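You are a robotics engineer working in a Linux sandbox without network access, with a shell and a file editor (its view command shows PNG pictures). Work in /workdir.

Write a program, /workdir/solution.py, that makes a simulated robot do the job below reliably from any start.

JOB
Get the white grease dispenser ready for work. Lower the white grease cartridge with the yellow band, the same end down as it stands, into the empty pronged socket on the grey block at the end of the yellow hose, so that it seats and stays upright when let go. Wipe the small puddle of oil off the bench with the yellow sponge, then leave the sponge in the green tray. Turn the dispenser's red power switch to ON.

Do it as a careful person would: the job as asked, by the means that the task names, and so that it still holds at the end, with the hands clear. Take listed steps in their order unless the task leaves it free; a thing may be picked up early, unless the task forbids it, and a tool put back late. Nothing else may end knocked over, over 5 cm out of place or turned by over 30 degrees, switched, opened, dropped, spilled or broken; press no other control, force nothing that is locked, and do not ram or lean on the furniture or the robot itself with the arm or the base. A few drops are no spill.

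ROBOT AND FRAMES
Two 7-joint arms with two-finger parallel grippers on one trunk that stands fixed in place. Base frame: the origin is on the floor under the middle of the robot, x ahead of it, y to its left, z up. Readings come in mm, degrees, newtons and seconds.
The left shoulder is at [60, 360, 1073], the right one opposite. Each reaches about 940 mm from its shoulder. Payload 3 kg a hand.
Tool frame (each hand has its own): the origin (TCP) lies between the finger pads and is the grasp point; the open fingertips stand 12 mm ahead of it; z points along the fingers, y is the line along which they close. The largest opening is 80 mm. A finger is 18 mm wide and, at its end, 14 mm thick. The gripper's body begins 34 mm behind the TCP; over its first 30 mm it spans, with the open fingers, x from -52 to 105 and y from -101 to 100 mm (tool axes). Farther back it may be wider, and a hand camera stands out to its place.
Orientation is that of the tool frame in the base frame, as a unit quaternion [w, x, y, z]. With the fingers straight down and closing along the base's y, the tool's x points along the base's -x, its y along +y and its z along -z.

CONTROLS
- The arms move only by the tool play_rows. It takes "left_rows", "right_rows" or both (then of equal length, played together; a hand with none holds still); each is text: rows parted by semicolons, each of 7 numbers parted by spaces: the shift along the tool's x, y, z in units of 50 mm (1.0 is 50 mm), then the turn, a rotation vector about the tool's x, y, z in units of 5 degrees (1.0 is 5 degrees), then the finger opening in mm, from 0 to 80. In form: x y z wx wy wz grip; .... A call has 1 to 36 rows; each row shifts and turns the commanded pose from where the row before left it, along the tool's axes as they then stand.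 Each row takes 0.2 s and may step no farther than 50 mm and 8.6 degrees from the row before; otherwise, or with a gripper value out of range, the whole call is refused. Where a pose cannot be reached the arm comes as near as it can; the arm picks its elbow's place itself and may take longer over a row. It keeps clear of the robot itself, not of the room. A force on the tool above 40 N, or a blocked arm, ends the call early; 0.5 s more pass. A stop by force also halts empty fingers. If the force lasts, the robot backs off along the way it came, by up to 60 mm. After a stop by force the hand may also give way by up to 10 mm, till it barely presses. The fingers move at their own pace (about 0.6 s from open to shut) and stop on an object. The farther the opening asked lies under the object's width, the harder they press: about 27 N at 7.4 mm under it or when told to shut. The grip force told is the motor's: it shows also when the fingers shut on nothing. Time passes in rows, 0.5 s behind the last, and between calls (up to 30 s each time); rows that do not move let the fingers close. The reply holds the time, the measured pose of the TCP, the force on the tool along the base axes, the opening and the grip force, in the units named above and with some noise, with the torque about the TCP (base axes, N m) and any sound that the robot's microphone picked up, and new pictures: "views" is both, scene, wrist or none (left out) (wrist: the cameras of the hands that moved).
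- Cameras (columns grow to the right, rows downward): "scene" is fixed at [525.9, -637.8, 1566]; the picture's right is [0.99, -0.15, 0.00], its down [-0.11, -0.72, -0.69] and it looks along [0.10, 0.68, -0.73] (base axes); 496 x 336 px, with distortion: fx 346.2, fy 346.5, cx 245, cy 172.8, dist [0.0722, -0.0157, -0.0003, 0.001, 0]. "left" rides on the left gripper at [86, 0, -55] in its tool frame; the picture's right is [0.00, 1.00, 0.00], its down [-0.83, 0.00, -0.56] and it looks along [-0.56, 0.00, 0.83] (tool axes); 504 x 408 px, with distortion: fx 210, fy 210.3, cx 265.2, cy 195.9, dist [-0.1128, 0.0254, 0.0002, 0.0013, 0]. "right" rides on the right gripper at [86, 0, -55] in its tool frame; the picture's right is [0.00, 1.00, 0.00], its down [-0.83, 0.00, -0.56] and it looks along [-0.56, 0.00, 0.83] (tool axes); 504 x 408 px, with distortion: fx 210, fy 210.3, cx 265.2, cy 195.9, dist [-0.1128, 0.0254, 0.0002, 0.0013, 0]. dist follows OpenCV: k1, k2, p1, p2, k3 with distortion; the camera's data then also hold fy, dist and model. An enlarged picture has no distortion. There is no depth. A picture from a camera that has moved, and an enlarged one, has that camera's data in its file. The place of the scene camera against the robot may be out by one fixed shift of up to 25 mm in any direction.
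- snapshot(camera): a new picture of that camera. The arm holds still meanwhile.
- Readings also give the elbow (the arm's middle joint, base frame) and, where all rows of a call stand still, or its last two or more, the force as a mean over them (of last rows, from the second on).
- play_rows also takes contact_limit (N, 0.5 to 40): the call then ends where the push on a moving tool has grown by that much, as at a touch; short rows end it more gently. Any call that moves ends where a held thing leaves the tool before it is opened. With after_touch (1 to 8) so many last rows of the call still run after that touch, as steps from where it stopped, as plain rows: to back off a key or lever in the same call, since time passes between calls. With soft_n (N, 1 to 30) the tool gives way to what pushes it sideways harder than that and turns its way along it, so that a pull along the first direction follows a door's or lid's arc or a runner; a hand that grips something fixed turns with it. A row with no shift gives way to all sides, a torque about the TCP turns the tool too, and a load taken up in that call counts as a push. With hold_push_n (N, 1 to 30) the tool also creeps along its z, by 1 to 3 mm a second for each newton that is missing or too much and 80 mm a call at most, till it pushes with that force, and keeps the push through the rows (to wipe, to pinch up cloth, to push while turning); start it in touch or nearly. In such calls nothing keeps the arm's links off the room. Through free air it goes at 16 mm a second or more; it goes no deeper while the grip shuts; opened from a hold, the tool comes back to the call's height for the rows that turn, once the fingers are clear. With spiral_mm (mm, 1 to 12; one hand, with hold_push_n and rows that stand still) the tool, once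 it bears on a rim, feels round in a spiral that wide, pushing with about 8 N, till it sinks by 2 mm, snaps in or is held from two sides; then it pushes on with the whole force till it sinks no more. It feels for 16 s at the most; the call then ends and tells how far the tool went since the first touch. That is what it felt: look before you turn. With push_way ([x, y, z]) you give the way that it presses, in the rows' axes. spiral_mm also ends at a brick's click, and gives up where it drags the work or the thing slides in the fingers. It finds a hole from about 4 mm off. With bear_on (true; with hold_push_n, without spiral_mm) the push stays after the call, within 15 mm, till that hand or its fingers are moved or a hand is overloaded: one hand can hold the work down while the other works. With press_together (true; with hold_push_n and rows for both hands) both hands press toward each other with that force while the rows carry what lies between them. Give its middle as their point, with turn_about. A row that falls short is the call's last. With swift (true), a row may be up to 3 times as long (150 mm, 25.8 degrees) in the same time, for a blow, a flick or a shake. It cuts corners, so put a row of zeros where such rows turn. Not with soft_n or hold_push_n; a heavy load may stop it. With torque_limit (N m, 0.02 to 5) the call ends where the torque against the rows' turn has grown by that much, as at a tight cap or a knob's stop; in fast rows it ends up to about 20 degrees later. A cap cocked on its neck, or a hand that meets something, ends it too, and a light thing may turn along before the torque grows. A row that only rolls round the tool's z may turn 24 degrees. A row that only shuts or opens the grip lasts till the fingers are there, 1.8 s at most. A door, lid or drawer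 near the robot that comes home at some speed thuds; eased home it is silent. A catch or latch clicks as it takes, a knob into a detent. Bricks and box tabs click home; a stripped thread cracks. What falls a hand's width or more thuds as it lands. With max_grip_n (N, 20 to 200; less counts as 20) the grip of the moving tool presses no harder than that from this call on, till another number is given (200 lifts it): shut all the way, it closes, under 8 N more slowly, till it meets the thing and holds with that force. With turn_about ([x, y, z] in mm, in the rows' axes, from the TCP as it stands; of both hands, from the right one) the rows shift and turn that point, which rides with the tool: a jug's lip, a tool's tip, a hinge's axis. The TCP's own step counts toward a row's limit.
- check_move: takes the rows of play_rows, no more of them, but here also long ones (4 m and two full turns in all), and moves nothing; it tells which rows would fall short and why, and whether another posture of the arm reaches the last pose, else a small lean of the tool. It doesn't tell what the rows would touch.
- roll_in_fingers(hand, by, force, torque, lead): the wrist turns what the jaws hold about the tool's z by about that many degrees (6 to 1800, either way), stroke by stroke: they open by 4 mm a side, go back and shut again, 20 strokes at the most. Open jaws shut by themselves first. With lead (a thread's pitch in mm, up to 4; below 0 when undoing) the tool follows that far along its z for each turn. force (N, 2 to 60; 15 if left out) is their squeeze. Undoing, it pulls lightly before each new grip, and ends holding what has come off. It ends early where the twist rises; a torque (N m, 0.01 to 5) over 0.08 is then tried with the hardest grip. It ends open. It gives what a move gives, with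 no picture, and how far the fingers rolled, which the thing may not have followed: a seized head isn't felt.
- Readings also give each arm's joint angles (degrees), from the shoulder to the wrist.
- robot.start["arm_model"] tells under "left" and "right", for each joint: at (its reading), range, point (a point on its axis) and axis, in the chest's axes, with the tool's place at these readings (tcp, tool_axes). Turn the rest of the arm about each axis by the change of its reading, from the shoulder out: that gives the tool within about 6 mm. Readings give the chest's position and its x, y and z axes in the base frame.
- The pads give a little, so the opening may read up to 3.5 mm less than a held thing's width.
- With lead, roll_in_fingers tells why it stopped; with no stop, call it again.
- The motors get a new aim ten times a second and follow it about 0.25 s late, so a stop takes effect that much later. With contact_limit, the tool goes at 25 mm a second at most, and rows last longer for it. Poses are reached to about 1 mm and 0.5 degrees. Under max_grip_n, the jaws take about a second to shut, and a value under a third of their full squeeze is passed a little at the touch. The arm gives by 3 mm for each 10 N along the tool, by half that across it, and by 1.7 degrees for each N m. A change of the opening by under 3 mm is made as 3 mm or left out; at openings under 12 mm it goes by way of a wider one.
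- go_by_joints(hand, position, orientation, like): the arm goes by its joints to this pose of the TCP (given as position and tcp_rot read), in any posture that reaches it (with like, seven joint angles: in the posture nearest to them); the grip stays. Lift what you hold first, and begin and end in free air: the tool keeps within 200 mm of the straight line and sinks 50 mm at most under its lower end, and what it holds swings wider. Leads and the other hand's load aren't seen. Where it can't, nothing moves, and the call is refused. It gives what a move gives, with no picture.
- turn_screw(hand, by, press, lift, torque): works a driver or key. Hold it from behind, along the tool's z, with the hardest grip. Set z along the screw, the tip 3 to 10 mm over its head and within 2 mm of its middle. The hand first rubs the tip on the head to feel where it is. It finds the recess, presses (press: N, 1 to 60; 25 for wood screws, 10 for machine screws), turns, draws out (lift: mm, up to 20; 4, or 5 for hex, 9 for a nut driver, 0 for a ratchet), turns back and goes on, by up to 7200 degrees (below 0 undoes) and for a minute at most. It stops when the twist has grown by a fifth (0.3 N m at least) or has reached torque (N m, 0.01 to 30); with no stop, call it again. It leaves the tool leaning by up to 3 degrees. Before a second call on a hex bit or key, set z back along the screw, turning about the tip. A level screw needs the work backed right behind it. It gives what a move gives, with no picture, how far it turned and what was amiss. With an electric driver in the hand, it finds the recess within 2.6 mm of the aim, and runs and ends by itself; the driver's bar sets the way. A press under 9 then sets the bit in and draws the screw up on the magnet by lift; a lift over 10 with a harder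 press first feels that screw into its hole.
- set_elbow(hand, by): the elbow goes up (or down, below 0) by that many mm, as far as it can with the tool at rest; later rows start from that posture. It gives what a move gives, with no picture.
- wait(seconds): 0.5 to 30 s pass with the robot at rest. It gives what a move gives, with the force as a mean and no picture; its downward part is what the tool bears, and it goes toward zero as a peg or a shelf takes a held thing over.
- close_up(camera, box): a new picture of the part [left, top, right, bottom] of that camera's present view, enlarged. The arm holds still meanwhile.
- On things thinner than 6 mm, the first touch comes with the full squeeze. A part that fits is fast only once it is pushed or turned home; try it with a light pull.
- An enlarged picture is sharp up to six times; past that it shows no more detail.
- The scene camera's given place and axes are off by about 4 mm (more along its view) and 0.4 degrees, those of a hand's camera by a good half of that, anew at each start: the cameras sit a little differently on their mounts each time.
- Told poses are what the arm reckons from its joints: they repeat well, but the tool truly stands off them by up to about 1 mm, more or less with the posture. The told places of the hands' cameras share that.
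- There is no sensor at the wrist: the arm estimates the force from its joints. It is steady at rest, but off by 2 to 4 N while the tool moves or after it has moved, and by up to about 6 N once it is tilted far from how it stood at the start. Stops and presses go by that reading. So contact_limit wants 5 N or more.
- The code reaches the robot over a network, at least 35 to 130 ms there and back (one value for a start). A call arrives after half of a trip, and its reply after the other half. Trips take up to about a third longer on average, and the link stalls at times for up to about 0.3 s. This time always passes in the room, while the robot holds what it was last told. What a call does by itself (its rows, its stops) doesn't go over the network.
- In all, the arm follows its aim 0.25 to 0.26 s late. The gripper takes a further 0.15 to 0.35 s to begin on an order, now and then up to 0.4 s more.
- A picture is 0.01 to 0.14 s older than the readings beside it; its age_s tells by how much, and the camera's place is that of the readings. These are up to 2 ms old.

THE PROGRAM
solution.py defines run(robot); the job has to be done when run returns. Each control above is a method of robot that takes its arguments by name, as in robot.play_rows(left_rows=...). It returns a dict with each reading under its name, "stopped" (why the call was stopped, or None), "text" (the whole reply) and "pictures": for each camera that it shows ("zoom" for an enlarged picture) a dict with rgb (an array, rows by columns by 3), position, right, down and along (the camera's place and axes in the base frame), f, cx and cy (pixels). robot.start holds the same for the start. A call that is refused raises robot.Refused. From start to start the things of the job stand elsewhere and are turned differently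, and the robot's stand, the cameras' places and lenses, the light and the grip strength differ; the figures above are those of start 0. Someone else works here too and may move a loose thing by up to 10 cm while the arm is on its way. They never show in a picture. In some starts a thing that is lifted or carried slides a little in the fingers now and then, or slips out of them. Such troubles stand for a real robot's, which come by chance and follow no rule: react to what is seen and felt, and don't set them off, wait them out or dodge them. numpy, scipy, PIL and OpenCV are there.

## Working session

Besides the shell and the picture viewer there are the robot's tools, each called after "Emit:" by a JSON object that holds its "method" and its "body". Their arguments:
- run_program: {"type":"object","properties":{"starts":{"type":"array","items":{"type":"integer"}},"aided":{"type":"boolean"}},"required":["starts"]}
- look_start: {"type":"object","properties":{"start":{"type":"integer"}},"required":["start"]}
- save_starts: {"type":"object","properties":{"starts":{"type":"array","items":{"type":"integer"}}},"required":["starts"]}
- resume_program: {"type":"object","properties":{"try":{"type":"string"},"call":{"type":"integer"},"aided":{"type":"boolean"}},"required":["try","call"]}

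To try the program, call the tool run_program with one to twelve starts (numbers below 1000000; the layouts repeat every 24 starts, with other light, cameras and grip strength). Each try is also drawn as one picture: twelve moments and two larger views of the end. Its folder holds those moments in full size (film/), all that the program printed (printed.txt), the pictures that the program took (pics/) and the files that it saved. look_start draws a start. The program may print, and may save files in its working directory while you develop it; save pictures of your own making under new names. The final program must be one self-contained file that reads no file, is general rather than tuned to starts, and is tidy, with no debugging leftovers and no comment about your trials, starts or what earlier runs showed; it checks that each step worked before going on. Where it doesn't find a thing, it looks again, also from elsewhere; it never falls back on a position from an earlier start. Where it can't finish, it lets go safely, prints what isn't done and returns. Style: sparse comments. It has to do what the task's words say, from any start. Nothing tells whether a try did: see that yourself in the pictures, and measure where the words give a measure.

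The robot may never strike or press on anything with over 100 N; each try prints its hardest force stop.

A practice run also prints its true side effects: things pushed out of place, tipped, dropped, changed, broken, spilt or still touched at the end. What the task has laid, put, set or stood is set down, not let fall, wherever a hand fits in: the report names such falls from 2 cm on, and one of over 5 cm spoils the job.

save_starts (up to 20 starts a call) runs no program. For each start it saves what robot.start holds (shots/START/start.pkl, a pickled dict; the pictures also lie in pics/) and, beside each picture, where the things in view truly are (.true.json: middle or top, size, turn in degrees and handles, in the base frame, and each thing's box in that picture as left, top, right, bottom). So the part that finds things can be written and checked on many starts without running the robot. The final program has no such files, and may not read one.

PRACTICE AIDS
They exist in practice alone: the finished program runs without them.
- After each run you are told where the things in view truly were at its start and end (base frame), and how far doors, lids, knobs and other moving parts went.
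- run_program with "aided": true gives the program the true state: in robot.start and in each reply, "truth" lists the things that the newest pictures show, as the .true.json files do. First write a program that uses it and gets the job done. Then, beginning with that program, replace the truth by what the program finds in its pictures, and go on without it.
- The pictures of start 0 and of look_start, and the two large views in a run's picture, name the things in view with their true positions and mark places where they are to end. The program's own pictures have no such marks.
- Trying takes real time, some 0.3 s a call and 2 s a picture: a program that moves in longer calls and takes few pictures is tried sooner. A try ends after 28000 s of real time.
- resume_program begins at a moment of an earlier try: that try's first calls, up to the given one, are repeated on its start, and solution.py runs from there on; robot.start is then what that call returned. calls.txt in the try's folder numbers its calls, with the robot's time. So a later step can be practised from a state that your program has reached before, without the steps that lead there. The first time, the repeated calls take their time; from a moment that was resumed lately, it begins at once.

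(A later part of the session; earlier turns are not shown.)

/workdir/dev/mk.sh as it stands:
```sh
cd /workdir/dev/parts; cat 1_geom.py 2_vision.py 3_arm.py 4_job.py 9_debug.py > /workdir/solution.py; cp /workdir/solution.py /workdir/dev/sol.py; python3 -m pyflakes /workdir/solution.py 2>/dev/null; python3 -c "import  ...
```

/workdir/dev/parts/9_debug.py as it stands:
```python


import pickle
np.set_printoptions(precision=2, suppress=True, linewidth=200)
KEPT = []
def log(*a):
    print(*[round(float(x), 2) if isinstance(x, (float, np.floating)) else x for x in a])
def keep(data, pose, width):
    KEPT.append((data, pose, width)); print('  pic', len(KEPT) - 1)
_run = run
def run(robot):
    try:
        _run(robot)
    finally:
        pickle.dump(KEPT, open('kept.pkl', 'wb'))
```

```bash
cd /workdir; head -c 29000 dev/parts/4_job.py
```

```text
TUBE_LOAD = rings(TUBE_RADIUS, np.linspace(0, TUBE_LENGTH, 9), 12)
SPONGE_GRIP = 22.0
KNOB_GRIP, KNOB_OPENING = 8.0, 48.0


def best_first(scored, most):
    return [item for score, item in sorted(scored, key=lambda pair: -pair[0])[:most] if score > -np.inf]


def merit(arm, poses, room, opening, load=NOTHING):
    """How comfortable the poses are for the arm: room for the hand and reach to spare."""
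    reach = min(arm.reach_left(pose) for pose in poses)
    if reach < 3:
        return -np.inf
    gap = hand_gap(poses, room, opening, load)
    return -np.inf if gap < 4 else -100 / min(gap, 25) - 60 / min(reach, 40)


def is_upright(tube, within=5.0):
    return angle(tube[1][:, 2], Z) < within


class Job:
    def __init__(self, robot):
        self.robot = robot
        self.arms = [Arm(robot, side) for side in ('left', 'right')]
        self.station = self.tube = self.sponge = self.tray = self.oil = None
        self.working = None

    def room(self, without=()):
        """Everything to keep clear of."""
        room = station_boxes(self.station)
        for name, pose, boxes in (('cartridge', self.tube, tube_boxes), ('sponge', self.sponge, sponge_boxes),
                                  ('tray', self.tray, tray_boxes)):
            if pose is not None and name not in without and all(arm.holding != name for arm in self.arms):
                room += boxes(pose)
        return room

    def at(self, x, y, z=BENCH):
        return placed(self.station, (x, y, z))

    def nearest_first(self, point):
        return sorted(self.arms, key=lambda arm: np.linalg.norm(arm.shoulder - point))

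    def scene(self):
        return Picture(self.robot.snapshot(camera='scene')['pictures']['scene'])

    def park(self, arm):
        outward = np.sign(arm.shoulder[1])
        for ahead, aside in ((340, 50), (380, -20), (300, 160)):
            goal = (arm.shoulder + [ahead, outward * aside, 90], aim(0, 90))
            try:
                if arm.off_by(goal) > 10:
                    arm.travel(goal, self.room())
                return
            except Blocked:
                pass
        raise Setback(f'the {arm.side} arm finds no way back')

    def use(self, arm):
        """Clear the other arm out of this one's way."""
        if self.working is not arm:
            self.park(self.arms[1 - self.arms.index(arm)])
            self.working = arm

    def look_at(self, target, distance, arms=None, pitches=(90, 75, 60, 45), bearing=None, high=0.15, around=None):
        """Bring a hand's camera to bear on the target, which appears above the picture's middle by high."""
        room, occluders = self.room(), station_boxes(self.station, ('left prong', 'right prong', 'knob'))
        for arm, farther in itertools.product(arms or self.nearest_first(target), (1.0, 1.3)):
            facing = heading(target - arm.shoulder) if bearing is None else bearing
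            eye_to_target = farther * distance * unit(CAMERA_ALONG + high * CAMERA_UP)
            views = []
            for (rank, pitch), aside in itertools.product(enumerate(pitches), range(-75, 76, 15)):
                rotation = aim(facing + aside, pitch)
                pose = (target - rotation @ (CAMERA_PLACE + eye_to_target), rotation)
                if not occluders.hide(placed(pose, CAMERA_PLACE), target[None])[0] and arm.reach_left(pose) > 12:
                    free = hand_gap([pose], room, arm.opening, arm.load) > 22
                    views.append((-2 * rank - abs(aside) / 15 if free else -np.inf, pose))
            for pose in best_first(views, 6):
                try:
                    arm.route(arm.posture, pose, room)
                except Blocked:
                    continue
                self.use(arm)
                arm.travel(pose, room)
                return arm.picture(around)
        raise Blocked('no place to look from')

    def search(self, what, finder, last, arms=None, **view):
        """Find a thing where it was last seen, or else from elsewhere; the answer comes from a look straight at it."""
        def hints():
            if last is not None:
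                yield last
            yield finder(self.scene())
            for x, y in ((-120, 170), (-210, -280), (-200, 420), (60, 170), (-120, -100), (-220, -500)):
                try:
                    yield finder(self.look_at(self.at(x, y, BENCH + 20), 380, arms))
                except Blocked:
                    pass

        for found in hints():
            for _ in range(3):
                if found is None:
                    break
                expected = found[0] + (45 * found[1][:, 2] if what == 'cartridge' else 0)
                try:
                    before, found = found, finder(self.look_at(expected + 15 * Z, 300, arms, **view))
                except Blocked:
                    break
                if found is not None and np.linalg.norm(found[0] - before[0]) < 45:
                    log('found', what, found[0], local(self.station, found[0]), heading(found[1][:, 0]), found[1][:, 2])
                    return found
        raise Setback(f'the {what} is nowhere to be seen')

    def survey(self):
        """Find the station, and roughly the loose things."""
        start = self.robot.start['pictures']
        pictures = [Picture(start[arm.side], arm.pose, arm.width) for arm in self.arms] + [Picture(start['scene'])]
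        self.station = find_station(pictures)
        for swivel in (35, -70, 35):
            if self.station is None:
                for arm in self.arms:
                    arm.move([(arm.pose[0] + 15 * Z, turn(Z, swivel) @ arm.pose[1])])
                pictures = [arm.picture() for arm in self.arms] + [self.scene()]
                self.station = find_station(pictures)
        if self.station is None:
            raise Setback('the dispenser is nowhere to be seen')

        def first(finder, middle):
            found = [(pic, finder(pic)) for pic in pictures]
            found = [(pic.on_hand - np.linalg.norm(pic.ideal(middle(pose))) / 2, pose) for pic, pose in found if pose is not None]
            return next(iter(best_first(found, 1)), None)

        self.tube = first(lambda pic: find_tube(pic, self.station), lambda pose: pose[0])
        self.sponge = first(lambda pic: find_sponge(pic, self.station, self.tube), lambda pose: pose[0])
        self.tray = first(lambda pic: find_tray(pic, self.station), lambda pose: pose[0])
        log('station', self.station[0], heading(self.station[1][:, 0]))
        self.measure_socket()

    def measure_socket(self):
        """Refine the station's pose on a close view of the socket's block."""
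        around = placed(self.station, corners((-105, -75, BENCH), (70, 70, SEAT)))
        for aside in (-12, -40, 15):
            bearing = heading(self.station[1][:, 0]) + aside
            pic = self.look_at(self.at(0, 0, SEAT), 200, pitches=(75, 62, 50), bearing=bearing, around=around)
            station, fitting = fit_station([pic], self.station, ('block', 'plate'), 2.5, (24, 12, 6, 4))
            log('socket', station[0], heading(station[1][:, 0]), fitting)
            if fitting > 50 and np.linalg.norm(station[0] - self.station[0]) < 15:
                kept = spin(spin_between(self.station[1], station[1]) / 4) @ self.station[1]
                self.station = (station[0], kept)
                return
        raise Setback('the socket is not where the dispenser should have it')

    # The cartridge

    def locate_tube(self):
        self.tube = self.search('cartridge', self.spot_tube, self.tube, pitches=(75, 60, 90, 45))

    def spot_tube(self, pic):
        seated = self.seated_tube(pic)
        return seated if seated is not None else find_tube(pic, self.station)

    def seated_tube(self, pic):
        socket = (self.at(0, 0, SEAT), np.eye(3))
        if (tube_score(pic, socket, station_boxes(self.station)) or 0) < 0.35:
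            return None
        tube, score = fit_free_tube([pic], socket, station_boxes(self.station))
        log('in socket', local(self.station, tube[0]), tube[1][:, 2], score)
        return tube if score > 0.6 else None

    def is_seated(self, tube):
        x, y, z = local(self.station, tube[0])
        return abs(x) < 12 and abs(y) < 8 and abs(z - SEAT) < 7 and is_upright(tube, 6)

    def tube_holds(self, arm, tube, room, hold, ahead):
        """The best poses for one way of holding the cartridge (pitch, roll, depth under its top)."""
        pitch, roll, depth = hold
        scored = []
        for azimuth in range(0, 360, 10):
            pose = (placed(tube, (TUBE_LENGTH - depth) * Z), tube[1] @ aim(azimuth, pitch, roll))
            if arm.reach_left(pose) > 3:
                natural = angle(pose[1][:, 2], unit(pose[0] - arm.shoulder) - Z) / 60
                scored.append((merit(arm, [pose, backed(pose, ahead)], room, 60) - natural, pose))
        return [pair for pair in sorted(scored, key=lambda pair: -pair[0])[:7:2] if pair[0] > -np.inf]

    def plan_tube(self, tube, target, holds):
        """An arm, a grasp and a pose to let go at, which together take the cartridge to the target."""
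        room, options = self.room(without=['cartridge']), []
        for arm, hold in itertools.product(self.arms, holds):
            grasps = self.tube_holds(arm, tube, room, hold, 45)
            drops = self.tube_holds(arm, target, room, hold, 45) if grasps else []
            options += [(a + b - abs(hold[0] - 45) / 30 - hold[1] / 90, (arm, grasp, drop))
                        for (a, grasp), (b, drop) in itertools.product(grasps, drops)]
        failed = set()
        for arm, grasp, drop in best_first(options, 120):
            culprit = id(grasp)
            if id(grasp) in failed:
                continue
            try:
                posture = arm.route(arm.posture._replace(opening=80), backed(grasp, 80), room + tube_boxes(tube))[1]
                posture = arm.glide(posture._replace(opening=60), [grasp], room)
                posture = arm.glide(posture._replace(opening=37), [self.lifted(grasp, tube)], room)
                culprit = None
                posture = posture._replace(load=local(grasp, placed(tube, TUBE_LOAD)))
                posture = arm.route(posture, self.lifted(drop, target), room)[1]
                arm.glide(posture._replace(opening=60, load=NOTHING), [drop, backed(drop, 70)], room)
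                return arm, grasp, drop
            except Blocked:
                failed.add(culprit)
        return None

    @staticmethod
    def lifted(pose, tube):
        """The pose raised until the cartridge clears the prongs."""
        return shifted(pose, max(PRONG_TOP + 25 - placed(tube, TUBE_LOAD)[:, 2].min(), 20) * Z)

    def pick_tube(self, arm, grasp):
        """Close in on the cartridge, looking again on the way, and lift it."""
        self.use(arm)
        if arm.opening < 80:
            arm.set_fingers(80)
        arm.travel(backed(grasp, 80), self.room())
        planned, occluders = self.tube, station_boxes(self.station)
        arm.opening = 60
        for distance in (40, 0):
            pic = arm.picture()
            if is_upright(planned, 0.1) and planned[0][2] == BENCH:
                tube, score = fit_tube([pic], planned[0][:2], standing_tube, occluders)
            else:
                tube, score = fit_free_tube([pic], planned, occluders)
            shift = placed(tube, 100 * Z) - placed(planned, 100 * Z)
            log('closing in', tube[0], shift, score)
            if score < 0.6 or np.linalg.norm(shift) > 8:
                self.tube = find_tube(pic, self.station) or planned
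                raise Setback('the cartridge has moved')
            goal = backed(shifted(grasp, shift), distance)
            arm.glide(arm.posture, [goal], self.room(without=['cartridge']), 1.0)
            arm.move([goal], 12, within=1.2)
        self.tube = tube
        arm.grasp('cartridge', (31, 42), local(arm.pose, placed(tube, TUBE_LOAD)))
        in_hand = (local(arm.pose, tube[0]), arm.pose[1].T @ tube[1])
        arm.move([self.lifted(arm.pose, tube)], 12)
        return in_hand

    def held_tube(self, arm, in_hand):
        """See how the cartridge sits in the fingers now; returns its pose in the tool's frame."""
        pic = arm.picture()
        arm.check_hold()
        expected = (placed(arm.pose, in_hand[0]), arm.pose[1] @ in_hand[1])
        tube, score = fit_free_tube([pic], expected, None)
        log('in hand', local(arm.pose, tube[0]) - in_hand[0], 'grip', local(arm.pose, placed(tube, 105 * Z)), tube[1][:, 2], score)
        if score < 0.55:
            return in_hand
        arm.load = local(arm.pose, placed(tube, TUBE_LOAD))
        return local(arm.pose, tube[0]), arm.pose[1].T @ tube[1]

    @staticmethod
    def pose_for(drop, in_hand, target):
        """The pose near drop that puts the held cartridge on the target."""
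        axis, rotation = drop[1] @ in_hand[1][:, 2], drop[1]
        if angle(axis, target[1][:, 2]) > 2.5:
            rotation = swing(axis, target[1][:, 2]) @ rotation
        return target[0] - rotation @ (in_hand[0] + 10 * in_hand[1][:, 2]) + 10 * target[1][:, 2], rotation

    def put_tube(self, arm, drop, in_hand, target):
        """Carry the cartridge over the target, lower it until it bears, and let go."""
        room = self.room()
        in_hand = self.held_tube(arm, in_hand)
        arm.travel(self.lifted(self.pose_for(drop, in_hand, target), target), room)
        for _ in range(4):
            in_hand = self.held_tube(arm, in_hand)
            goal = self.pose_for(drop, in_hand, target)
            arm.glide(arm.posture._replace(load=NOTHING), [shifted(goal, 45 * Z), goal], room, 1.0)
            arm.move([shifted(goal, 45 * Z)], 8, 3, within=0.9)
            if arm.lower(goal, 6) < 6:
                break
            arm.move([self.lifted(arm.pose, target)], 10)
        else:
            raise Setback('the cartridge does not go down')
        self.tube = target
        arm.set_fingers(60)
        arm.move([backed(arm.pose, 70)], 10)

    def free_spots(self, radius, without):
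        """Places on the open mat with at least this much room around them."""
        room = self.room(without)
        spots = [self.at(x, y) for x in range(-270, 1, 30) for y in range(-240, 331, 30) if x - radius > BENCH_FRONT - 5]
        return [spot for spot in spots if room.gap(spot[None] + 15 * Z, far=radius) >= radius]

    def plan_cartridge(self):
        """Straight to the socket if one grasp serves both ends; else first to a handier place on the bench."""
        tube, socket = self.tube, (self.at(0, 0, SEAT), np.eye(3))
        watched = [(pitch, 0, 19) for pitch in (20, 30, 40, 50, 60, 75, 90)]
        if is_upright(tube):
            plan = self.plan_tube(tube, socket, watched)
            if plan:
                return plan, socket
        holds = [(pitch, roll, 19 if pitch > 20 else 30) for pitch in (0, 15, 30, 45, 60, 90) for roll in (0, 180)]
        spots = sorted(self.free_spots(70, ['cartridge']), key=lambda spot: np.linalg.norm(spot - self.at(-130, 130)))
        spots = [spot for spot in spots if not is_upright(tube) or np.linalg.norm(spot - tube[0]) > 40]
        for spot in spots[:12:4]:
            plan = self.plan_tube(tube, (spot, np.eye(3)), holds)
            if plan:
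                return plan, (spot, np.eye(3))
        raise Setback('no grasp reaches the cartridge')

    def seat_cartridge(self):
        for _ in range(3):
            self.locate_tube()
            if self.is_seated(self.tube):
                return
            (arm, grasp, drop), target = self.plan_cartridge()
            log('plan', arm.side, 'grasp az', heading(grasp[1][:, 2]), 'pitch', 90 - angle(grasp[1][:, 2], -Z), 'drop az', heading(drop[1][:, 2]), target[0])
            self.put_tube(arm, drop, self.pick_tube(arm, grasp), target)
            seated = self.seated_tube(arm.picture())
            if seated is not None and self.is_seated(seated):
                return
        raise Setback('the cartridge is not seated')

    # The oil and the sponge

    def locate_sponge(self, arms=None):
        self.sponge = self.search('sponge', lambda pic: find_sponge(pic, self.station, self.tube), self.sponge, arms)

    def locate_tray(self, arms=None):
        self.tray = self.search('tray', lambda pic: find_tray(pic, self.station), self.tray, arms, high=0.25 if arms else 0.15)

    def locate_oil(self):
        occluders = self.room()
        for x, y in ((-200, 20), (-200, -250), (-150, 300), (0, 170)):
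            target = self.at(x, y)
            for _ in range(2):
                oil = find_oil(self.look_at(target, 300), self.station, occluders)[0]
                if oil is None:
                    break
                if np.linalg.norm(oil.mean(0) - target) < 70:
                    log('oil', local(self.station, oil).min(0), local(self.station, oil).max(0))
                    return oil
                target = oil.mean(0)
        raise Setback('the oil is nowhere to be seen')

    def sponge_grasps(self, sponge):
        """Poses that take the sponge from above, across its narrower side."""
        size = np.abs(sponge[1][2]) @ SPONGE
        lengthwise = next(axis for axis in sponge[1].T if abs(axis[2]) < 0.7)
        position = sponge[0] + (size / 2 - 30 + SPONGE_GRIP) * Z
        return [(position, aim(heading(lengthwise) + half, 90)) for half in (0, 180)]

    @staticmethod
    def sponge_load():
        return lattice(SPONGE * [-0.5, -0.5, 0] + (SPONGE_GRIP - 30) * Z, SPONGE * [0.5, 0.5, 0] + SPONGE_GRIP * Z, 15)

    def pick_sponge(self, arms):
        """Take the sponge with the first of the arms that can; returns that arm."""
        room = self.room(without=['sponge'])
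        for arm in arms:
            scored = [(merit(arm, [grasp, backed(grasp, 60)], room, 76) - angle(grasp[1][:, 1], arm.pose[1][:, 1]) / 90, grasp)
                      for grasp in self.sponge_grasps(self.sponge)]
            for grasp in best_first(scored, 2):
                try:
                    posture = arm.route(arm.posture._replace(opening=80), backed(grasp, 90), self.room())[1]
                    arm.glide(posture._replace(opening=76), [grasp], room)
                except Blocked:
                    continue
                self.take_sponge(arm, grasp)
                return arm
        raise Blocked('no grasp reaches the sponge')

    def take_sponge(self, arm, grasp):
        self.use(arm)
        if arm.opening < 80:
            arm.set_fingers(80)
        arm.travel(backed(grasp, 90), self.room())
        arm.opening = 76
        for distance in (45, 0):
            sponge = find_sponge(arm.picture(), self.station, self.tube)
            if sponge is None:
                raise Setback('the sponge has moved')
            self.sponge = sponge
            goal = min(self.sponge_grasps(sponge), key=lambda pose: angle(pose[1][:, 0], grasp[1][:, 0]))
            log('closing in', sponge[0], goal[0] - grasp[0], angle(goal[1][:, 0], grasp[1][:, 0]))
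            if np.linalg.norm(goal[0] - grasp[0]) > 10 or angle(goal[1][:, 0], grasp[1][:, 0]) > 12:
                raise Setback('the sponge has moved')
            arm.glide(arm.posture, [backed(goal, distance)], self.room(without=['sponge']), 1.0)
            arm.move([backed(goal, distance)], 12)
        arm.grasp('sponge', (8, 50), self.sponge_load())
        arm.move([backed(arm.pose, 65)], 15)

    def wipe_strokes(self, oil, rotation, across):
        """Tool positions that land the sponge beside the oil and draw it to and fro over all of it."""
        way, lane = (rotation[:, 1], rotation[:, 0]) if abs(across) == 2 else (rotation[:, 0], rotation[:, 1])
        way = way * np.sign(across)
        deep, wide = SPONGE[1::-1] / 2 if abs(across) == 2 else SPONGE[:2] / 2
        along, beside = oil @ way, oil @ lane
        near, far = along.min() - deep - 5, max(along.max() - deep + 22, along.min() + 20)
        spread = max(np.ptp(beside) / 2 - wide + 12, 5)
        lanes = (beside.min() + beside.max()) / 2 + spread * np.array([0, 0, -1, -1, 1, 1, 0, 0])
        ends = [near, far, far, near, near, far, far, near]
        return [(way * end + lane * offset + (BENCH + SPONGE_GRIP) * Z, rotation) for end, offset in zip(ends, lanes)]

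    def plan_wipe(self, arm, oil):
        room, scored = self.room(), []
        for azimuth, across in itertools.product(range(0, 360, 15), (-2, 2, -1, 1)):
            strokes = self.wipe_strokes(oil, aim(azimuth, 90), across)
            footprint = local(self.station, np.vstack([placed(pose, arm.load) for pose in strokes]))
            if footprint[:, 0].min() > BENCH_FRONT + 3:
                twist = angle(strokes[0][1][:, 1], arm.pose[1][:, 1]) / 90
                scored.append((merit(arm, strokes[:7], room, 24, arm.load) - twist - (abs(across) == 1), strokes))
        for strokes in best_first(scored, 25):
            try:
                arm.glide(arm.route(arm.posture, backed(strokes[0], 55), room)[1], strokes, room)
                return strokes
            except Blocked:
                pass
        raise Blocked('no room to wipe')

    def wipe(self, arm, oil):
        strokes = self.plan_wipe(arm, oil)
        arm.travel(backed(strokes[0], 55), self.room())
        arm.move([backed(strokes[0], 14)], 15)
        height = arm.lower(strokes[0], 6, 5)
        if height > 9:
            raise Setback('the sponge does not lie flat on the bench')
        for pair in (strokes[1:4], strokes[4:]):
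            level = arm.pose[0][2] - strokes[0][0][2]
            if arm.play([shifted(pose, level * Z) for pose in pair], 12, hold_push_n=6)['stopped']:
                raise Setback('the wiping was stopped')
        arm.play([backed(arm.pose, 60)], 15)

    def oil_left(self, arm, oil):
        """Look at the wiped place, past the sponge; returns what is left there, if anything."""
        middle = oil.mean(0)
        for aside in (0, 45, -45):
            bearing = heading(middle - arm.shoulder) + aside
            pic = self.look_at(middle, 230, [arm], (90, 75), bearing, 0.4)
            left, seen = find_oil(pic, self.station, self.room(), 24)
            in_view = np.mean([np.linalg.norm(seen - point, axis=1).min() < 3 for point in oil[::10]]) if len(seen) else 0
            log('oil left', None if left is None else (4 * len(left), local(self.station, left.mean(0))), in_view)
            if left is not None and np.linalg.norm(left.mean(0) - middle) < 110:
                return left
            if in_view > 0.9:
                return None
        raise Setback('the wiped place cannot be seen')

    def wipe_oil(self):
        if self.oil is None:
            self.oil = self.locate_oil()
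        self.locate_tray()
        self.locate_sponge()
        reach = self.oil.mean(0)
        arm = self.pick_sponge(sorted(self.arms, key=lambda a: max(np.linalg.norm(a.shoulder - p) for p in (reach, self.sponge[0]))))
        oil = self.oil
        for _ in range(4):
            self.wipe(arm, oil)
            oil = self.oil_left(arm, self.oil)
            if oil is None:
                return
        raise Setback('some oil stays on the bench')

    def put_sponge(self, arm, scored, clear=60):
        """Set the sponge down at the best of the poses that the arm can manage; False if there is none."""
        room = self.room()
        for pose in best_first(scored, 20):
            try:
                posture = arm.route(arm.posture, backed(pose, clear), room)[1]
                arm.glide(posture._replace(opening=68), [pose], room, 2.0)
            except Blocked:
                continue
            arm.travel(backed(pose, clear), room)
            arm.move([backed(pose, 16)], 12, contact_limit=8)
            if arm.lower(pose, 4, 5) > 9:
                raise Setback('the sponge does not go down')
            self.sponge = (arm.pose[0] + (15 - SPONGE_GRIP) * Z, turn(Z, heading(pose[1][:, 0])))
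            arm.set_fingers(68)
            arm.move([backed(pose, 80)], 15)
            return True
        return False

    def tray_poses(self, arm):
        room, scored = self.room(), []
        for x, y, azimuth in itertools.product((-30, 0, 30), (-15, 0, 15), range(0, 360, 15)):
            pose = (placed(self.tray, (x, y, TRAY_FLOOR + SPONGE_GRIP)), self.tray[1] @ aim(azimuth, 90))
            if arm.reach_left(pose) > 8 and room.gap(placed(pose, arm.load)) > 12:
                twist = angle(pose[1][:, 1], arm.pose[1][:, 1]) / 90
                others = merit(arm, [pose], station_boxes(self.station), 68)
                scored.append((others + merit(arm, [pose], room, 68) - twist - np.hypot(x, y) / 20, pose))
        return scored

    def handover_poses(self, giver, taker):
        room, scored = self.room(), []
        for spot, azimuth in itertools.product(self.free_spots(45, ()), range(0, 360, 30)):
            pose = (spot + SPONGE_GRIP * Z, aim(azimuth, 90))
            if min(giver.reach_left(pose), taker.reach_left(pose)) > 15:
                if local(self.station, placed(pose, giver.load))[:, 0].min() > BENCH_FRONT + 12:
                    twist = angle(pose[1][:, 1], giver.pose[1][:, 1]) / 90
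                    scored.append((merit(giver, [pose], room, 80, giver.load) + merit(taker, [pose], room, 80) - twist, pose))
        return scored

    def sponge_in_tray(self, pic):
        """Whether the picture shows the sponge within the tray's walls."""
        tray = find_tray(pic, self.station)
        self.tray = self.tray if tray is None else tray
        for blob, _ in blobs(opened(pic.yellow, 2), 80, 4):
            points = local(self.tray, pic.at_height(outline(blob), BENCH + TRAY_FLOOR + 22))[:, :2]
            area = cv2.contourArea(cv2.convexHull(points.astype(np.float32)))
            log('yellow in tray', area, np.abs(points).max(0))
            if area > 2000 and (np.abs(points) < TRAY[:2] / 2 + 3).all():
                return True
        return False

    def stow_sponge(self):
        arm = next((arm for arm in self.arms if arm.holding), None)
        for _ in range(3):
            if arm is None:
                self.locate_tray()
                if self.sponge_in_tray(self.working.picture()):
                    return
                self.locate_sponge()
                arm = self.pick_sponge(self.nearest_first(self.tray[0]))
            other = self.arms[1 - self.arms.index(arm)]
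            if best_first(self.tray_poses(arm), 1):
                self.locate_tray([arm])
                if self.put_sponge(arm, self.tray_poses(arm)):
                    if self.sponge_in_tray(self.look_at(self.tray[0] + 20 * Z, 300, [arm])):
                        return
                    raise Setback('the sponge is not in the tray')
            if not self.put_sponge(arm, self.handover_poses(arm, other)):
                raise Blocked('no place to hand the sponge over')
            self.locate_sponge([other])
            arm = self.pick_sponge([other])
        raise Setback('the sponge does not get into the tray')

    # The switch

    def read_knob(self):
        guess = placed(self.station, KNOB_FACE)
        around = placed(self.station, corners(KNOB_FACE - 30, KNOB_FACE + 30))
        arm = self.nearest_first(guess)[0]
        for aside, distance in ((0, 150), (15, 190), (-15, 190)):
            bearing = heading(self.station[1][:, 0]) + aside
            knob = find_knob(self.look_at(guess, distance, [arm], (55, 65, 75), bearing, 0.0, around), self.station)
            log('knob', knob)
            if knob is not None:
                return arm, *knob
        raise Setback('the power switch cannot be made out')

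    def plan_stroke(self, arm, face, wanted):
        """The poses of one turn of the knob, as long as the room around it allows."""
        room = self.room(without=['sponge'])
        room = Boxes([box for box in room.boxes if tuple(box[1]) != STATION['knob'][0]])
        axis, bearing = self.station[1][:, 0], heading(self.station[1][:, 0])
        for stroke in (min(wanted, longest) for longest in (33, 24, 16, 10)):
            scored = []
            for pitch, middle in itertools.product((40, 44, 47, 50), (-16, -8, 0, 8, 16)):
                poses = [(face + KNOB_GRIP * axis, turn(axis, middle + part * stroke) @ aim(bearing, pitch)) for part in (-0.5, 0, 0.5)]
                scored.append((merit(arm, poses, room, KNOB_OPENING) - abs(middle) / 16, poses))
            for poses in best_first(scored, 8):
                try:
                    posture = arm.route(arm.posture._replace(opening=KNOB_OPENING), backed(poses[0], 45), self.room())[1]
                    arm.glide(posture, poses + [backed(poses[-1], 45)], room)
                    log('stroke', stroke, hand_gap(poses, room, KNOB_OPENING), 90 - angle(poses[1][1][:, 2], -Z))
                    return poses
                except Blocked:
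                    pass
        raise Blocked('no room to turn the switch')

    def switch_on(self):
        for _ in range(12):
```

```bash
cd /workdir; tail -n 90 dev/parts/4_job.py; cat dev/lib.py; sh dev/mk.sh
```

```text
            self.locate_sponge([other])
            arm = self.pick_sponge([other])
        raise Setback('the sponge does not get into the tray')

    # The switch

    def read_knob(self):
        guess = placed(self.station, KNOB_FACE)
        around = placed(self.station, corners(KNOB_FACE - 30, KNOB_FACE + 30))
        arm = self.nearest_first(guess)[0]
        for aside, distance in ((0, 150), (15, 190), (-15, 190)):
            bearing = heading(self.station[1][:, 0]) + aside
            knob = find_knob(self.look_at(guess, distance, [arm], (55, 65, 75), bearing, 0.0, around), self.station)
            log('knob', knob)
            if knob is not None:
                return arm, *knob
        raise Setback('the power switch cannot be made out')

    def plan_stroke(self, arm, face, wanted):
        """The poses of one turn of the knob, as long as the room around it allows."""
        room = self.room(without=['sponge'])
        room = Boxes([box for box in room.boxes if tuple(box[1]) != STATION['knob'][0]])
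        axis, bearing = self.station[1][:, 0], heading(self.station[1][:, 0])
        for stroke in (min(wanted, longest) for longest in (33, 24, 16, 10)):
            scored = []
            for pitch, middle in itertools.product((40, 44, 47, 50), (-16, -8, 0, 8, 16)):
                poses = [(face + KNOB_GRIP * axis, turn(axis, middle + part * stroke) @ aim(bearing, pitch)) for part in (-0.5, 0, 0.5)]
                scored.append((merit(arm, poses, room, KNOB_OPENING) - abs(middle) / 16, poses))
            for poses in best_first(scored, 8):
                try:
                    posture = arm.route(arm.posture._replace(opening=KNOB_OPENING), backed(poses[0], 45), self.room())[1]
                    arm.glide(posture, poses + [backed(poses[-1], 45)], room)
                    log('stroke', stroke, hand_gap(poses, room, KNOB_OPENING), 90 - angle(poses[1][1][:, 2], -Z))
                    return poses
                except Blocked:
                    pass
        raise Blocked('no room to turn the switch')

    def switch_on(self):
        for _ in range(12):
            arm, face, pointer = self.read_knob()
            if pointer > POINTER_ON - 4:
                return
            if arm.opening != KNOB_OPENING:
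                arm.set_fingers(KNOB_OPENING)
            poses = self.plan_stroke(arm, face, POINTER_ON - pointer + 5)
            arm.travel(backed(poses[0], 45), self.room())
            arm.move(poses[:1], 5, within=1.2, contact_limit=10)
            arm.set_fingers(0)
            if not 22 < arm.width < 36:
                raise Setback('the fingers missed the knob')
            arm.play(poses[1:], 5, 2.5)
            arm.set_fingers(KNOB_OPENING)
            arm.play([backed(arm.pose, 45)], 10)
        raise Setback('the switch does not come to ON')

    # The whole job

    def let_go(self):
        """Set down whatever is held and draw the hands back from whatever they are near."""
        for arm in self.arms:
            if arm.holding or arm.opening == 0:
                arm.set_fingers(60)
            if self.station is not None and hand_gap([arm.pose], self.room(), arm.opening) < 15:
                arm.play([backed(arm.pose, 50)], 10)

    def attempt(self, step, tries):
        for _ in range(tries):
            try:
                step()
                return True
            except (Setback, self.robot.Refused) as setback:
                print(f'{step.__name__}: {setback}')
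                self.let_go()
        return False

    def work(self):
        steps = [(self.survey, 2, 'finding the dispenser'), (self.seat_cartridge, 7, 'seating the cartridge'),
                 (self.wipe_oil, 6, 'wiping up the oil'), (self.stow_sponge, 6, 'leaving the sponge in the tray'),
                 (self.switch_on, 4, 'switching the power on')]
        while steps and self.attempt(*steps[0][:2]):
            steps.pop(0)
        if self.station is not None:
            for arm in self.arms:
                self.attempt(lambda: self.park(arm), 2)
        print('Not done: ' + ', '.join(name for _, _, name in steps) if steps else 'Done.')


def run(robot):
    Job(robot).work()
import pickle, json, numpy as np, cv2
def load(s): return pickle.load(open(f'/workdir/shots/{s}/start.pkl','rb'))
def truth(s):
    t={}
    for c in ('scene','left','right'):
        for th in json.load(open(f'/workdir/shots/{s}/pics/000_{c}.true.json'))['things']:
            t.setdefault(th['name'],th)
    return t
def save(name,rgb): cv2.imwrite(name,np.ascontiguousarray(rgb[...,::-1]))
def grid(ims,n):
    h=max(i.shape[0] for i in ims); w=max(i.shape[1] for i in ims)
    ims=[np.pad(i,((0,h-i.shape[0]),(0,w-i.shape[1]),(0,0))) for i in ims]
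    while len(ims)%n: ims.append(np.zeros_like(ims[0]))
    return np.vstack([np.hstack(ims[i:i+n]) for i in range(0,len(ims),n)])
def axes(c): return np.array([c['right'],c['down'],c['along']],float)
def proj(c,P):
    Q=(np.asarray(P,float)-c['position'])@axes(c).T
    x,y=Q[...,0]/Q[...,2],Q[...,1]/Q[...,2]
    if 'dist' in c:
        k1,k2,p1,p2,k3=c['dist']; r=x*x+y*y; s=1+r*(k1+r*(k2+r*k3))
        x,y=x*s+2*p1*x*y+p2*(r+2*x*x),y*s+p1*(r+2*y*y)+2*p2*x*y
    return np.stack([c['cx']+c['f']*x,c['cy']+c.get('fy',c['f'])*y],-1)
def ray(c,uv):
    K=np.array([[c['f'],0,c['cx']],[0,c.get('fy',c['f']),c['cy']],[0,0,1]])
    n=cv2.undistortPointsIter(np.array(uv,float).reshape(-1,1,2),K,np.array(c.get('dist',np.zeros(5))),None,None,(3,30,1e-9)).reshape(-1,2)
    d=np.c_[n,np.ones(len(n))]@axes(c); return d/np.linalg.norm(d,axis=1)[:,None]
def onz(c,uv,z,ax=2):
    d=ray(c,uv); return c['position']+d*((z-c['position'][ax])/d[:,ax])[:,None]
def tri(obs):
    A=np.zeros((3,3)); b=np.zeros(3)
    for c,uv in obs:
        d=ray(c,uv)[0]; M=np.eye(3)-np.outer(d,d); A+=M; b+=M@c['position']
    p=np.linalg.solve(A,b); return np.round(p,1),[round(float(np.linalg.norm(proj(c,p)-uv)),1) for c,uv in obs]
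def drawbox(im,c,lo,hi,T=lambda p:p,col=(255,0,255),k=1):
    import itertools
    C=np.array(list(itertools.product(*zip(lo,hi))),float)
    for i in range(8):
        for b in (1,2,4):
            if not i&b:
                P=T(np.linspace(C[i],C[i|b],12))
                Q=(P-c['position'])@axes(c).T
                ok=(Q[:,2]>20)&(np.hypot(Q[:,0],Q[:,1])<2*Q[:,2])
                if ok.sum()>1: cv2.polylines(im,[np.round(((proj(c,P[ok])+.5)*k-.5)*8).astype(np.int32)],False,col,1,cv2.LINE_AA,3)
def station(s):
    t=truth(s)['cartridge socket']; a=np.radians(t['yaw']+90); R=np.array([[np.cos(a),-np.sin(a),0],[np.sin(a),np.cos(a),0],[0,0,1]]); O=np.array([*t['top'][:2],0])
    return lambda p:np.asarray(p,float)@R.T+O
```

Emit:
{"method": "run_program", "body": {"starts": [0]}}

```text
start 0: the program crashed; ended at 6 s after 3 calls; force stops 0; side effects: none; picture: runs/007_start0/film.png
truly, at the start (base frame, mm): grease cartridge middle [803.0, 225.0, 882.0], turned -93.0 degrees; cartridge socket top [890.0, 115.0, 860.0], turned -90.0 degrees; sponge middle [670.0, 230.0, 835.0]; parts tray middle [660.0, -268.0, 845.0], turned 49.0 degrees; grease dispenser power switch middle [795.0, -206.0, 905.0], turned to 0.0 degrees (shut 0.0, open 90.0); solder pot power switch middle [795.0, 520.0, 905.0], turned to 0.0 degrees (shut 0.0, open 90.0); grease dispenser dose button middle [801.0, -294.0, 905.0], slid to -0.0 (shut 0.0, open 2.0)
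truly, at the end (base frame, mm): grease cartridge middle [803.0, 225.0, 882.0], turned -93.0 degrees; cartridge socket top [890.0, 115.0, 860.0], turned -90.0 degrees; sponge middle [670.0, 230.0, 835.0]; parts tray middle [660.0, -268.0, 845.0], turned 49.0 degrees; grease dispenser power switch middle [795.0, -206.0, 905.0], turned to 0.0 degrees (shut 0.0, open 90.0); grease dispenser grease nozzle middle [890.0, -30.0, 1025.0], slid to -0.0 (shut 0.0, open 77.0); coil bench right drawer middle [709.0, -170.0, 721.0], slid to 0.0 (shut 0.0, open 336.0); grease dispenser dose button middle [801.0, -294.0, 905.0], slid to -0.0 (shut 0.0, open 2.0)
truly, parts that move: grease dispenser power switch turns from 0 (shut) to 90 (open) degrees: 0 at the start, 0 to 0 on the way, 0 at the end; solder pot power switch turns from 0 (shut) to 90 (open) degrees: 0 at the start, 0 to 0 on the way, 0 at the end; grease dispenser dose button slides from 0 (shut) to 2 (open) mm: -0 at the start, -0 to -0 on the way, -0 at the end; grease dispenser grease nozzle slides from 0 (shut) to 77 (open) mm: -0 at the start, -0 to -0 on the way, -0 at the end; coil bench right drawer slides from 0 (shut) to 336 (open) mm: 0 at the start, 0 to 0 on the way, 0 at the end
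station [889.57 113.88   0.  ] -0.02
right play 7 {} at [ 399.6 -410.3 1162.1] err [-0.64 -0.22 -0.9 ] w 80.0 F [-0.1, 1.6, -0.2] t 2.7  
left play 11 {} at [860.7 128.6 982.1] err [ 0.11 -0.05  0.83] w 80.0 F [1.8, -0.3, 1.0] t 6.3  
Traceback (most recent call last):
  File "solution.py", line 1453, in run
    _run(robot)
    ~~~~^^^^^^^
  File "solution.py", line 1440, in run
    Job(robot).work()
    ~~~~~~~~~~~~~~~^^
  File "solution.py", line 1431, in work
    while steps and self.attempt(*steps[0][:2]):
                    ~~~~~~~~~~~~^^^^^^^^^^^^^^^
  File "solution.py", line 1420, in attempt
    step()
    ~~~~^^
  File "solution.py", line 960, in survey
    self.measure_socket()
    ~~~~~~~~~~~~~~~~~~~^^
  File "solution.py", line 967, in measure_socket
    pic = self.look_at(self.at(0, 0, SEAT), 200, pitches=(75, 62, 50), bearing=bearing, around=around)
  File "solution.py", line 908, in look_at
    return arm.picture(around)
           ~~~~~~~~~~~^^^^^^^^
  File "solution.py", line 809, in picture
    reply = self.note(self.robot.snapshot(camera=self.side))
  File "solution.py", line 664, in note
    w, x, y, z = reply[f'{self.side}_tcp_rot']
                 ~~~~~^^^^^^^^^^^^^^^^^^^^^^^^
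KeyError: 'left_tcp_rot'
```

Emit:
{"method": "run_program", "body": {"starts": [0]}}

```text
start 0: the program ran to its end; ended at 189 s after 119 calls; force stops 0; side effects: none; picture: runs/008_start0/film.png
truly, at the start (base frame, mm): grease cartridge middle [803.0, 225.0, 882.0], turned -93.0 degrees; cartridge socket top [890.0, 115.0, 860.0], turned -90.0 degrees; sponge middle [670.0, 230.0, 835.0]; parts tray middle [660.0, -268.0, 845.0], turned 49.0 degrees; grease dispenser power switch middle [795.0, -206.0, 905.0], turned to 0.0 degrees (shut 0.0, open 90.0); solder pot power switch middle [795.0, 520.0, 905.0], turned to 0.0 degrees (shut 0.0, open 90.0); grease dispenser dose button middle [801.0, -294.0, 905.0], slid to -0.0 (shut 0.0, open 2.0)
truly, at the end (base frame, mm): grease cartridge middle [881.0, 115.0, 922.0], turned -111.0 degrees; cartridge socket top [890.0, 115.0, 860.0], turned -90.0 degrees; sponge middle [665.0, -267.0, 840.0]; parts tray middle [660.0, -268.0, 845.0], turned 49.0 degrees; grease dispenser power switch middle [795.0, -206.0, 905.0], turned to 90.0 degrees (shut 0.0, open 90.0)
truly, parts that move: grease dispenser power switch turns from 0 (shut) to 90 (open) degrees: 0 at the start, 0 to 90 on the way, 90 at the end; solder pot power switch turns from 0 (shut) to 90 (open) degrees: 0 at the start, 0 to 0 on the way, 0 at the end; grease dispenser dose button slides from 0 (shut) to 2 (open) mm: -0 at the start, -0 to -0 on the way, -0 at the end; grease dispenser grease nozzle slides from 0 (shut) to 77 (open) mm: -0 at the start, -0 to -0 on the way, -0 at the end; coil bench right drawer slides from 0 (shut) to 336 (open) mm: 0 at the start, 0 to 0 on the way, 0 at the end; staking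 press left button slides from 0 (shut) to 2 (open) mm: -0 at the start, -0 to -0 on the way, -0 at the end
-206.4  963.1] err [-0.59  0.57  0.09] w 68.2 F [-1.0, -1.5, 1.1] t 142.4  
  pic 21
  pic 22
knob (array([ 784.34, -206.46,  904.49]), np.float64(-51.0022139961766))
right fingers 48.0 48.4
stroke 33 4.01 50.0
right play 3 {} at [ 763.9 -195.9  937.7] err [0.5  0.8  0.16] w 48.4 F [-0.9, 0.1, -1.3] t 146.1  
right play 9 {'contact_limit': 10} at [ 792.1 -207.2  903.9] err [-0.24 -0.75 -0.59] w 48.4 F [-1.1, -0.1, 1.2] t 148.5  
right fingers 0 31.2
right play 15 {} at [ 791.8 -205.7  903.9] err [-0.54  0.75 -0.59] w 31.2 F [2.5, 3.5, -0.4] t 153.9  
right fingers 48.0 48.0
right play 5 {} at [ 762.9 -216.9  937.2] err [-0.14  0.22 -0.81] w 48.0 F [0.4, -1.1, -2.0] t 156.5  
right play 3 {} at [ 746.5 -207.   964.2] err [ 0.21 -0.03  1.19] w 48.0 F [0.8, 0.7, -0.1] t 157.9  
  pic 23
  pic 24
knob (array([ 784.34, -206.24,  904.77]), np.float64(-13.079002849746947))
stroke 33 4.01 50.0
right play 3 {} at [ 764.3 -197.2  937.9] err [ 0.9  -0.72  0.08] w 48.0 F [0.0, 0.8, -0.2] t 159.5  
right play 9 {'contact_limit': 10} at [ 791.4 -205.   903.9] err [-0.94  1.23 -0.87] w 48.0 F [0.8, 1.2, 0.3] t 161.9  
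right play 1 {'contact_limit': 10} at [ 792.1 -206.1  905.2] err [-0.24  0.13  0.43] w 48.0 F [1.5, 1.7, -0.5] t 162.7  
right fingers 0 31.2
right play 15 {} at [ 792.1 -206.2  905.2] err [-0.24  0.03  0.43] w 31.2 F [-0.8, 2.0, 0.5] t 168.3  
right fingers 48.0 48.4
right play 5 {} at [ 762.8 -216.8  937.7] err [-0.55 -0.32 -0.78] w 48.4 F [-0.1, 1.7, -0.3] t 171.1  
right play 3 {} at [ 746.9 -206.8  964.2] err [0.61 0.17 1.19] w 48.4 F [0.3, 2.3, 1.0] t 172.5  
  pic 25
  pic 26
knob (array([ 784.34, -206.23,  904.66]), np.float64(25.58412332811818))
stroke 24.42 4.01 50.0
right play 3 {} at [ 763.2 -198.9  938.6] err [-0.21  0.07  0.24] w 48.4 F [-0.3, 1.9, -0.7] t 174.1  
right play 10 {'contact_limit': 10} at [ 792.1 -205.8  904. ] err [-0.24  0.42 -0.66] w 48.4 F [-0.7, 0.2, 0.4] t 176.7  
right fingers 0 30.8
right play 12 {} at [ 792.1 -205.9  903.8] err [-0.24  0.32 -0.86] w 30.8 F [-3.8, -0.6, 0.3] t 181.4  ['heard: click']
right fingers 48.0 48.0
right play 5 {} at [ 763.4 -213.6  938.9] err [ 0.03 -0.34  0.13] w 48.0 F [1.6, 0.2, -1.3] t 184.2  
right play 3 {} at [ 746.2 -206.5  962.3] err [-0.09  0.47 -0.71] w 48.0 F [1.4, 0.7, -0.6] t 185.5  
  pic 27
  pic 28
knob (array([ 784.34, -206.26,  904.76]), np.float64(51.18620900756318))
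right play 13 {} at [ 399.9 -410.4 1162. ] err [-0.34 -0.32 -1.  ] w 48.0 F [-0.1, 1.9, -1.5] t 189.0  
Done.
```

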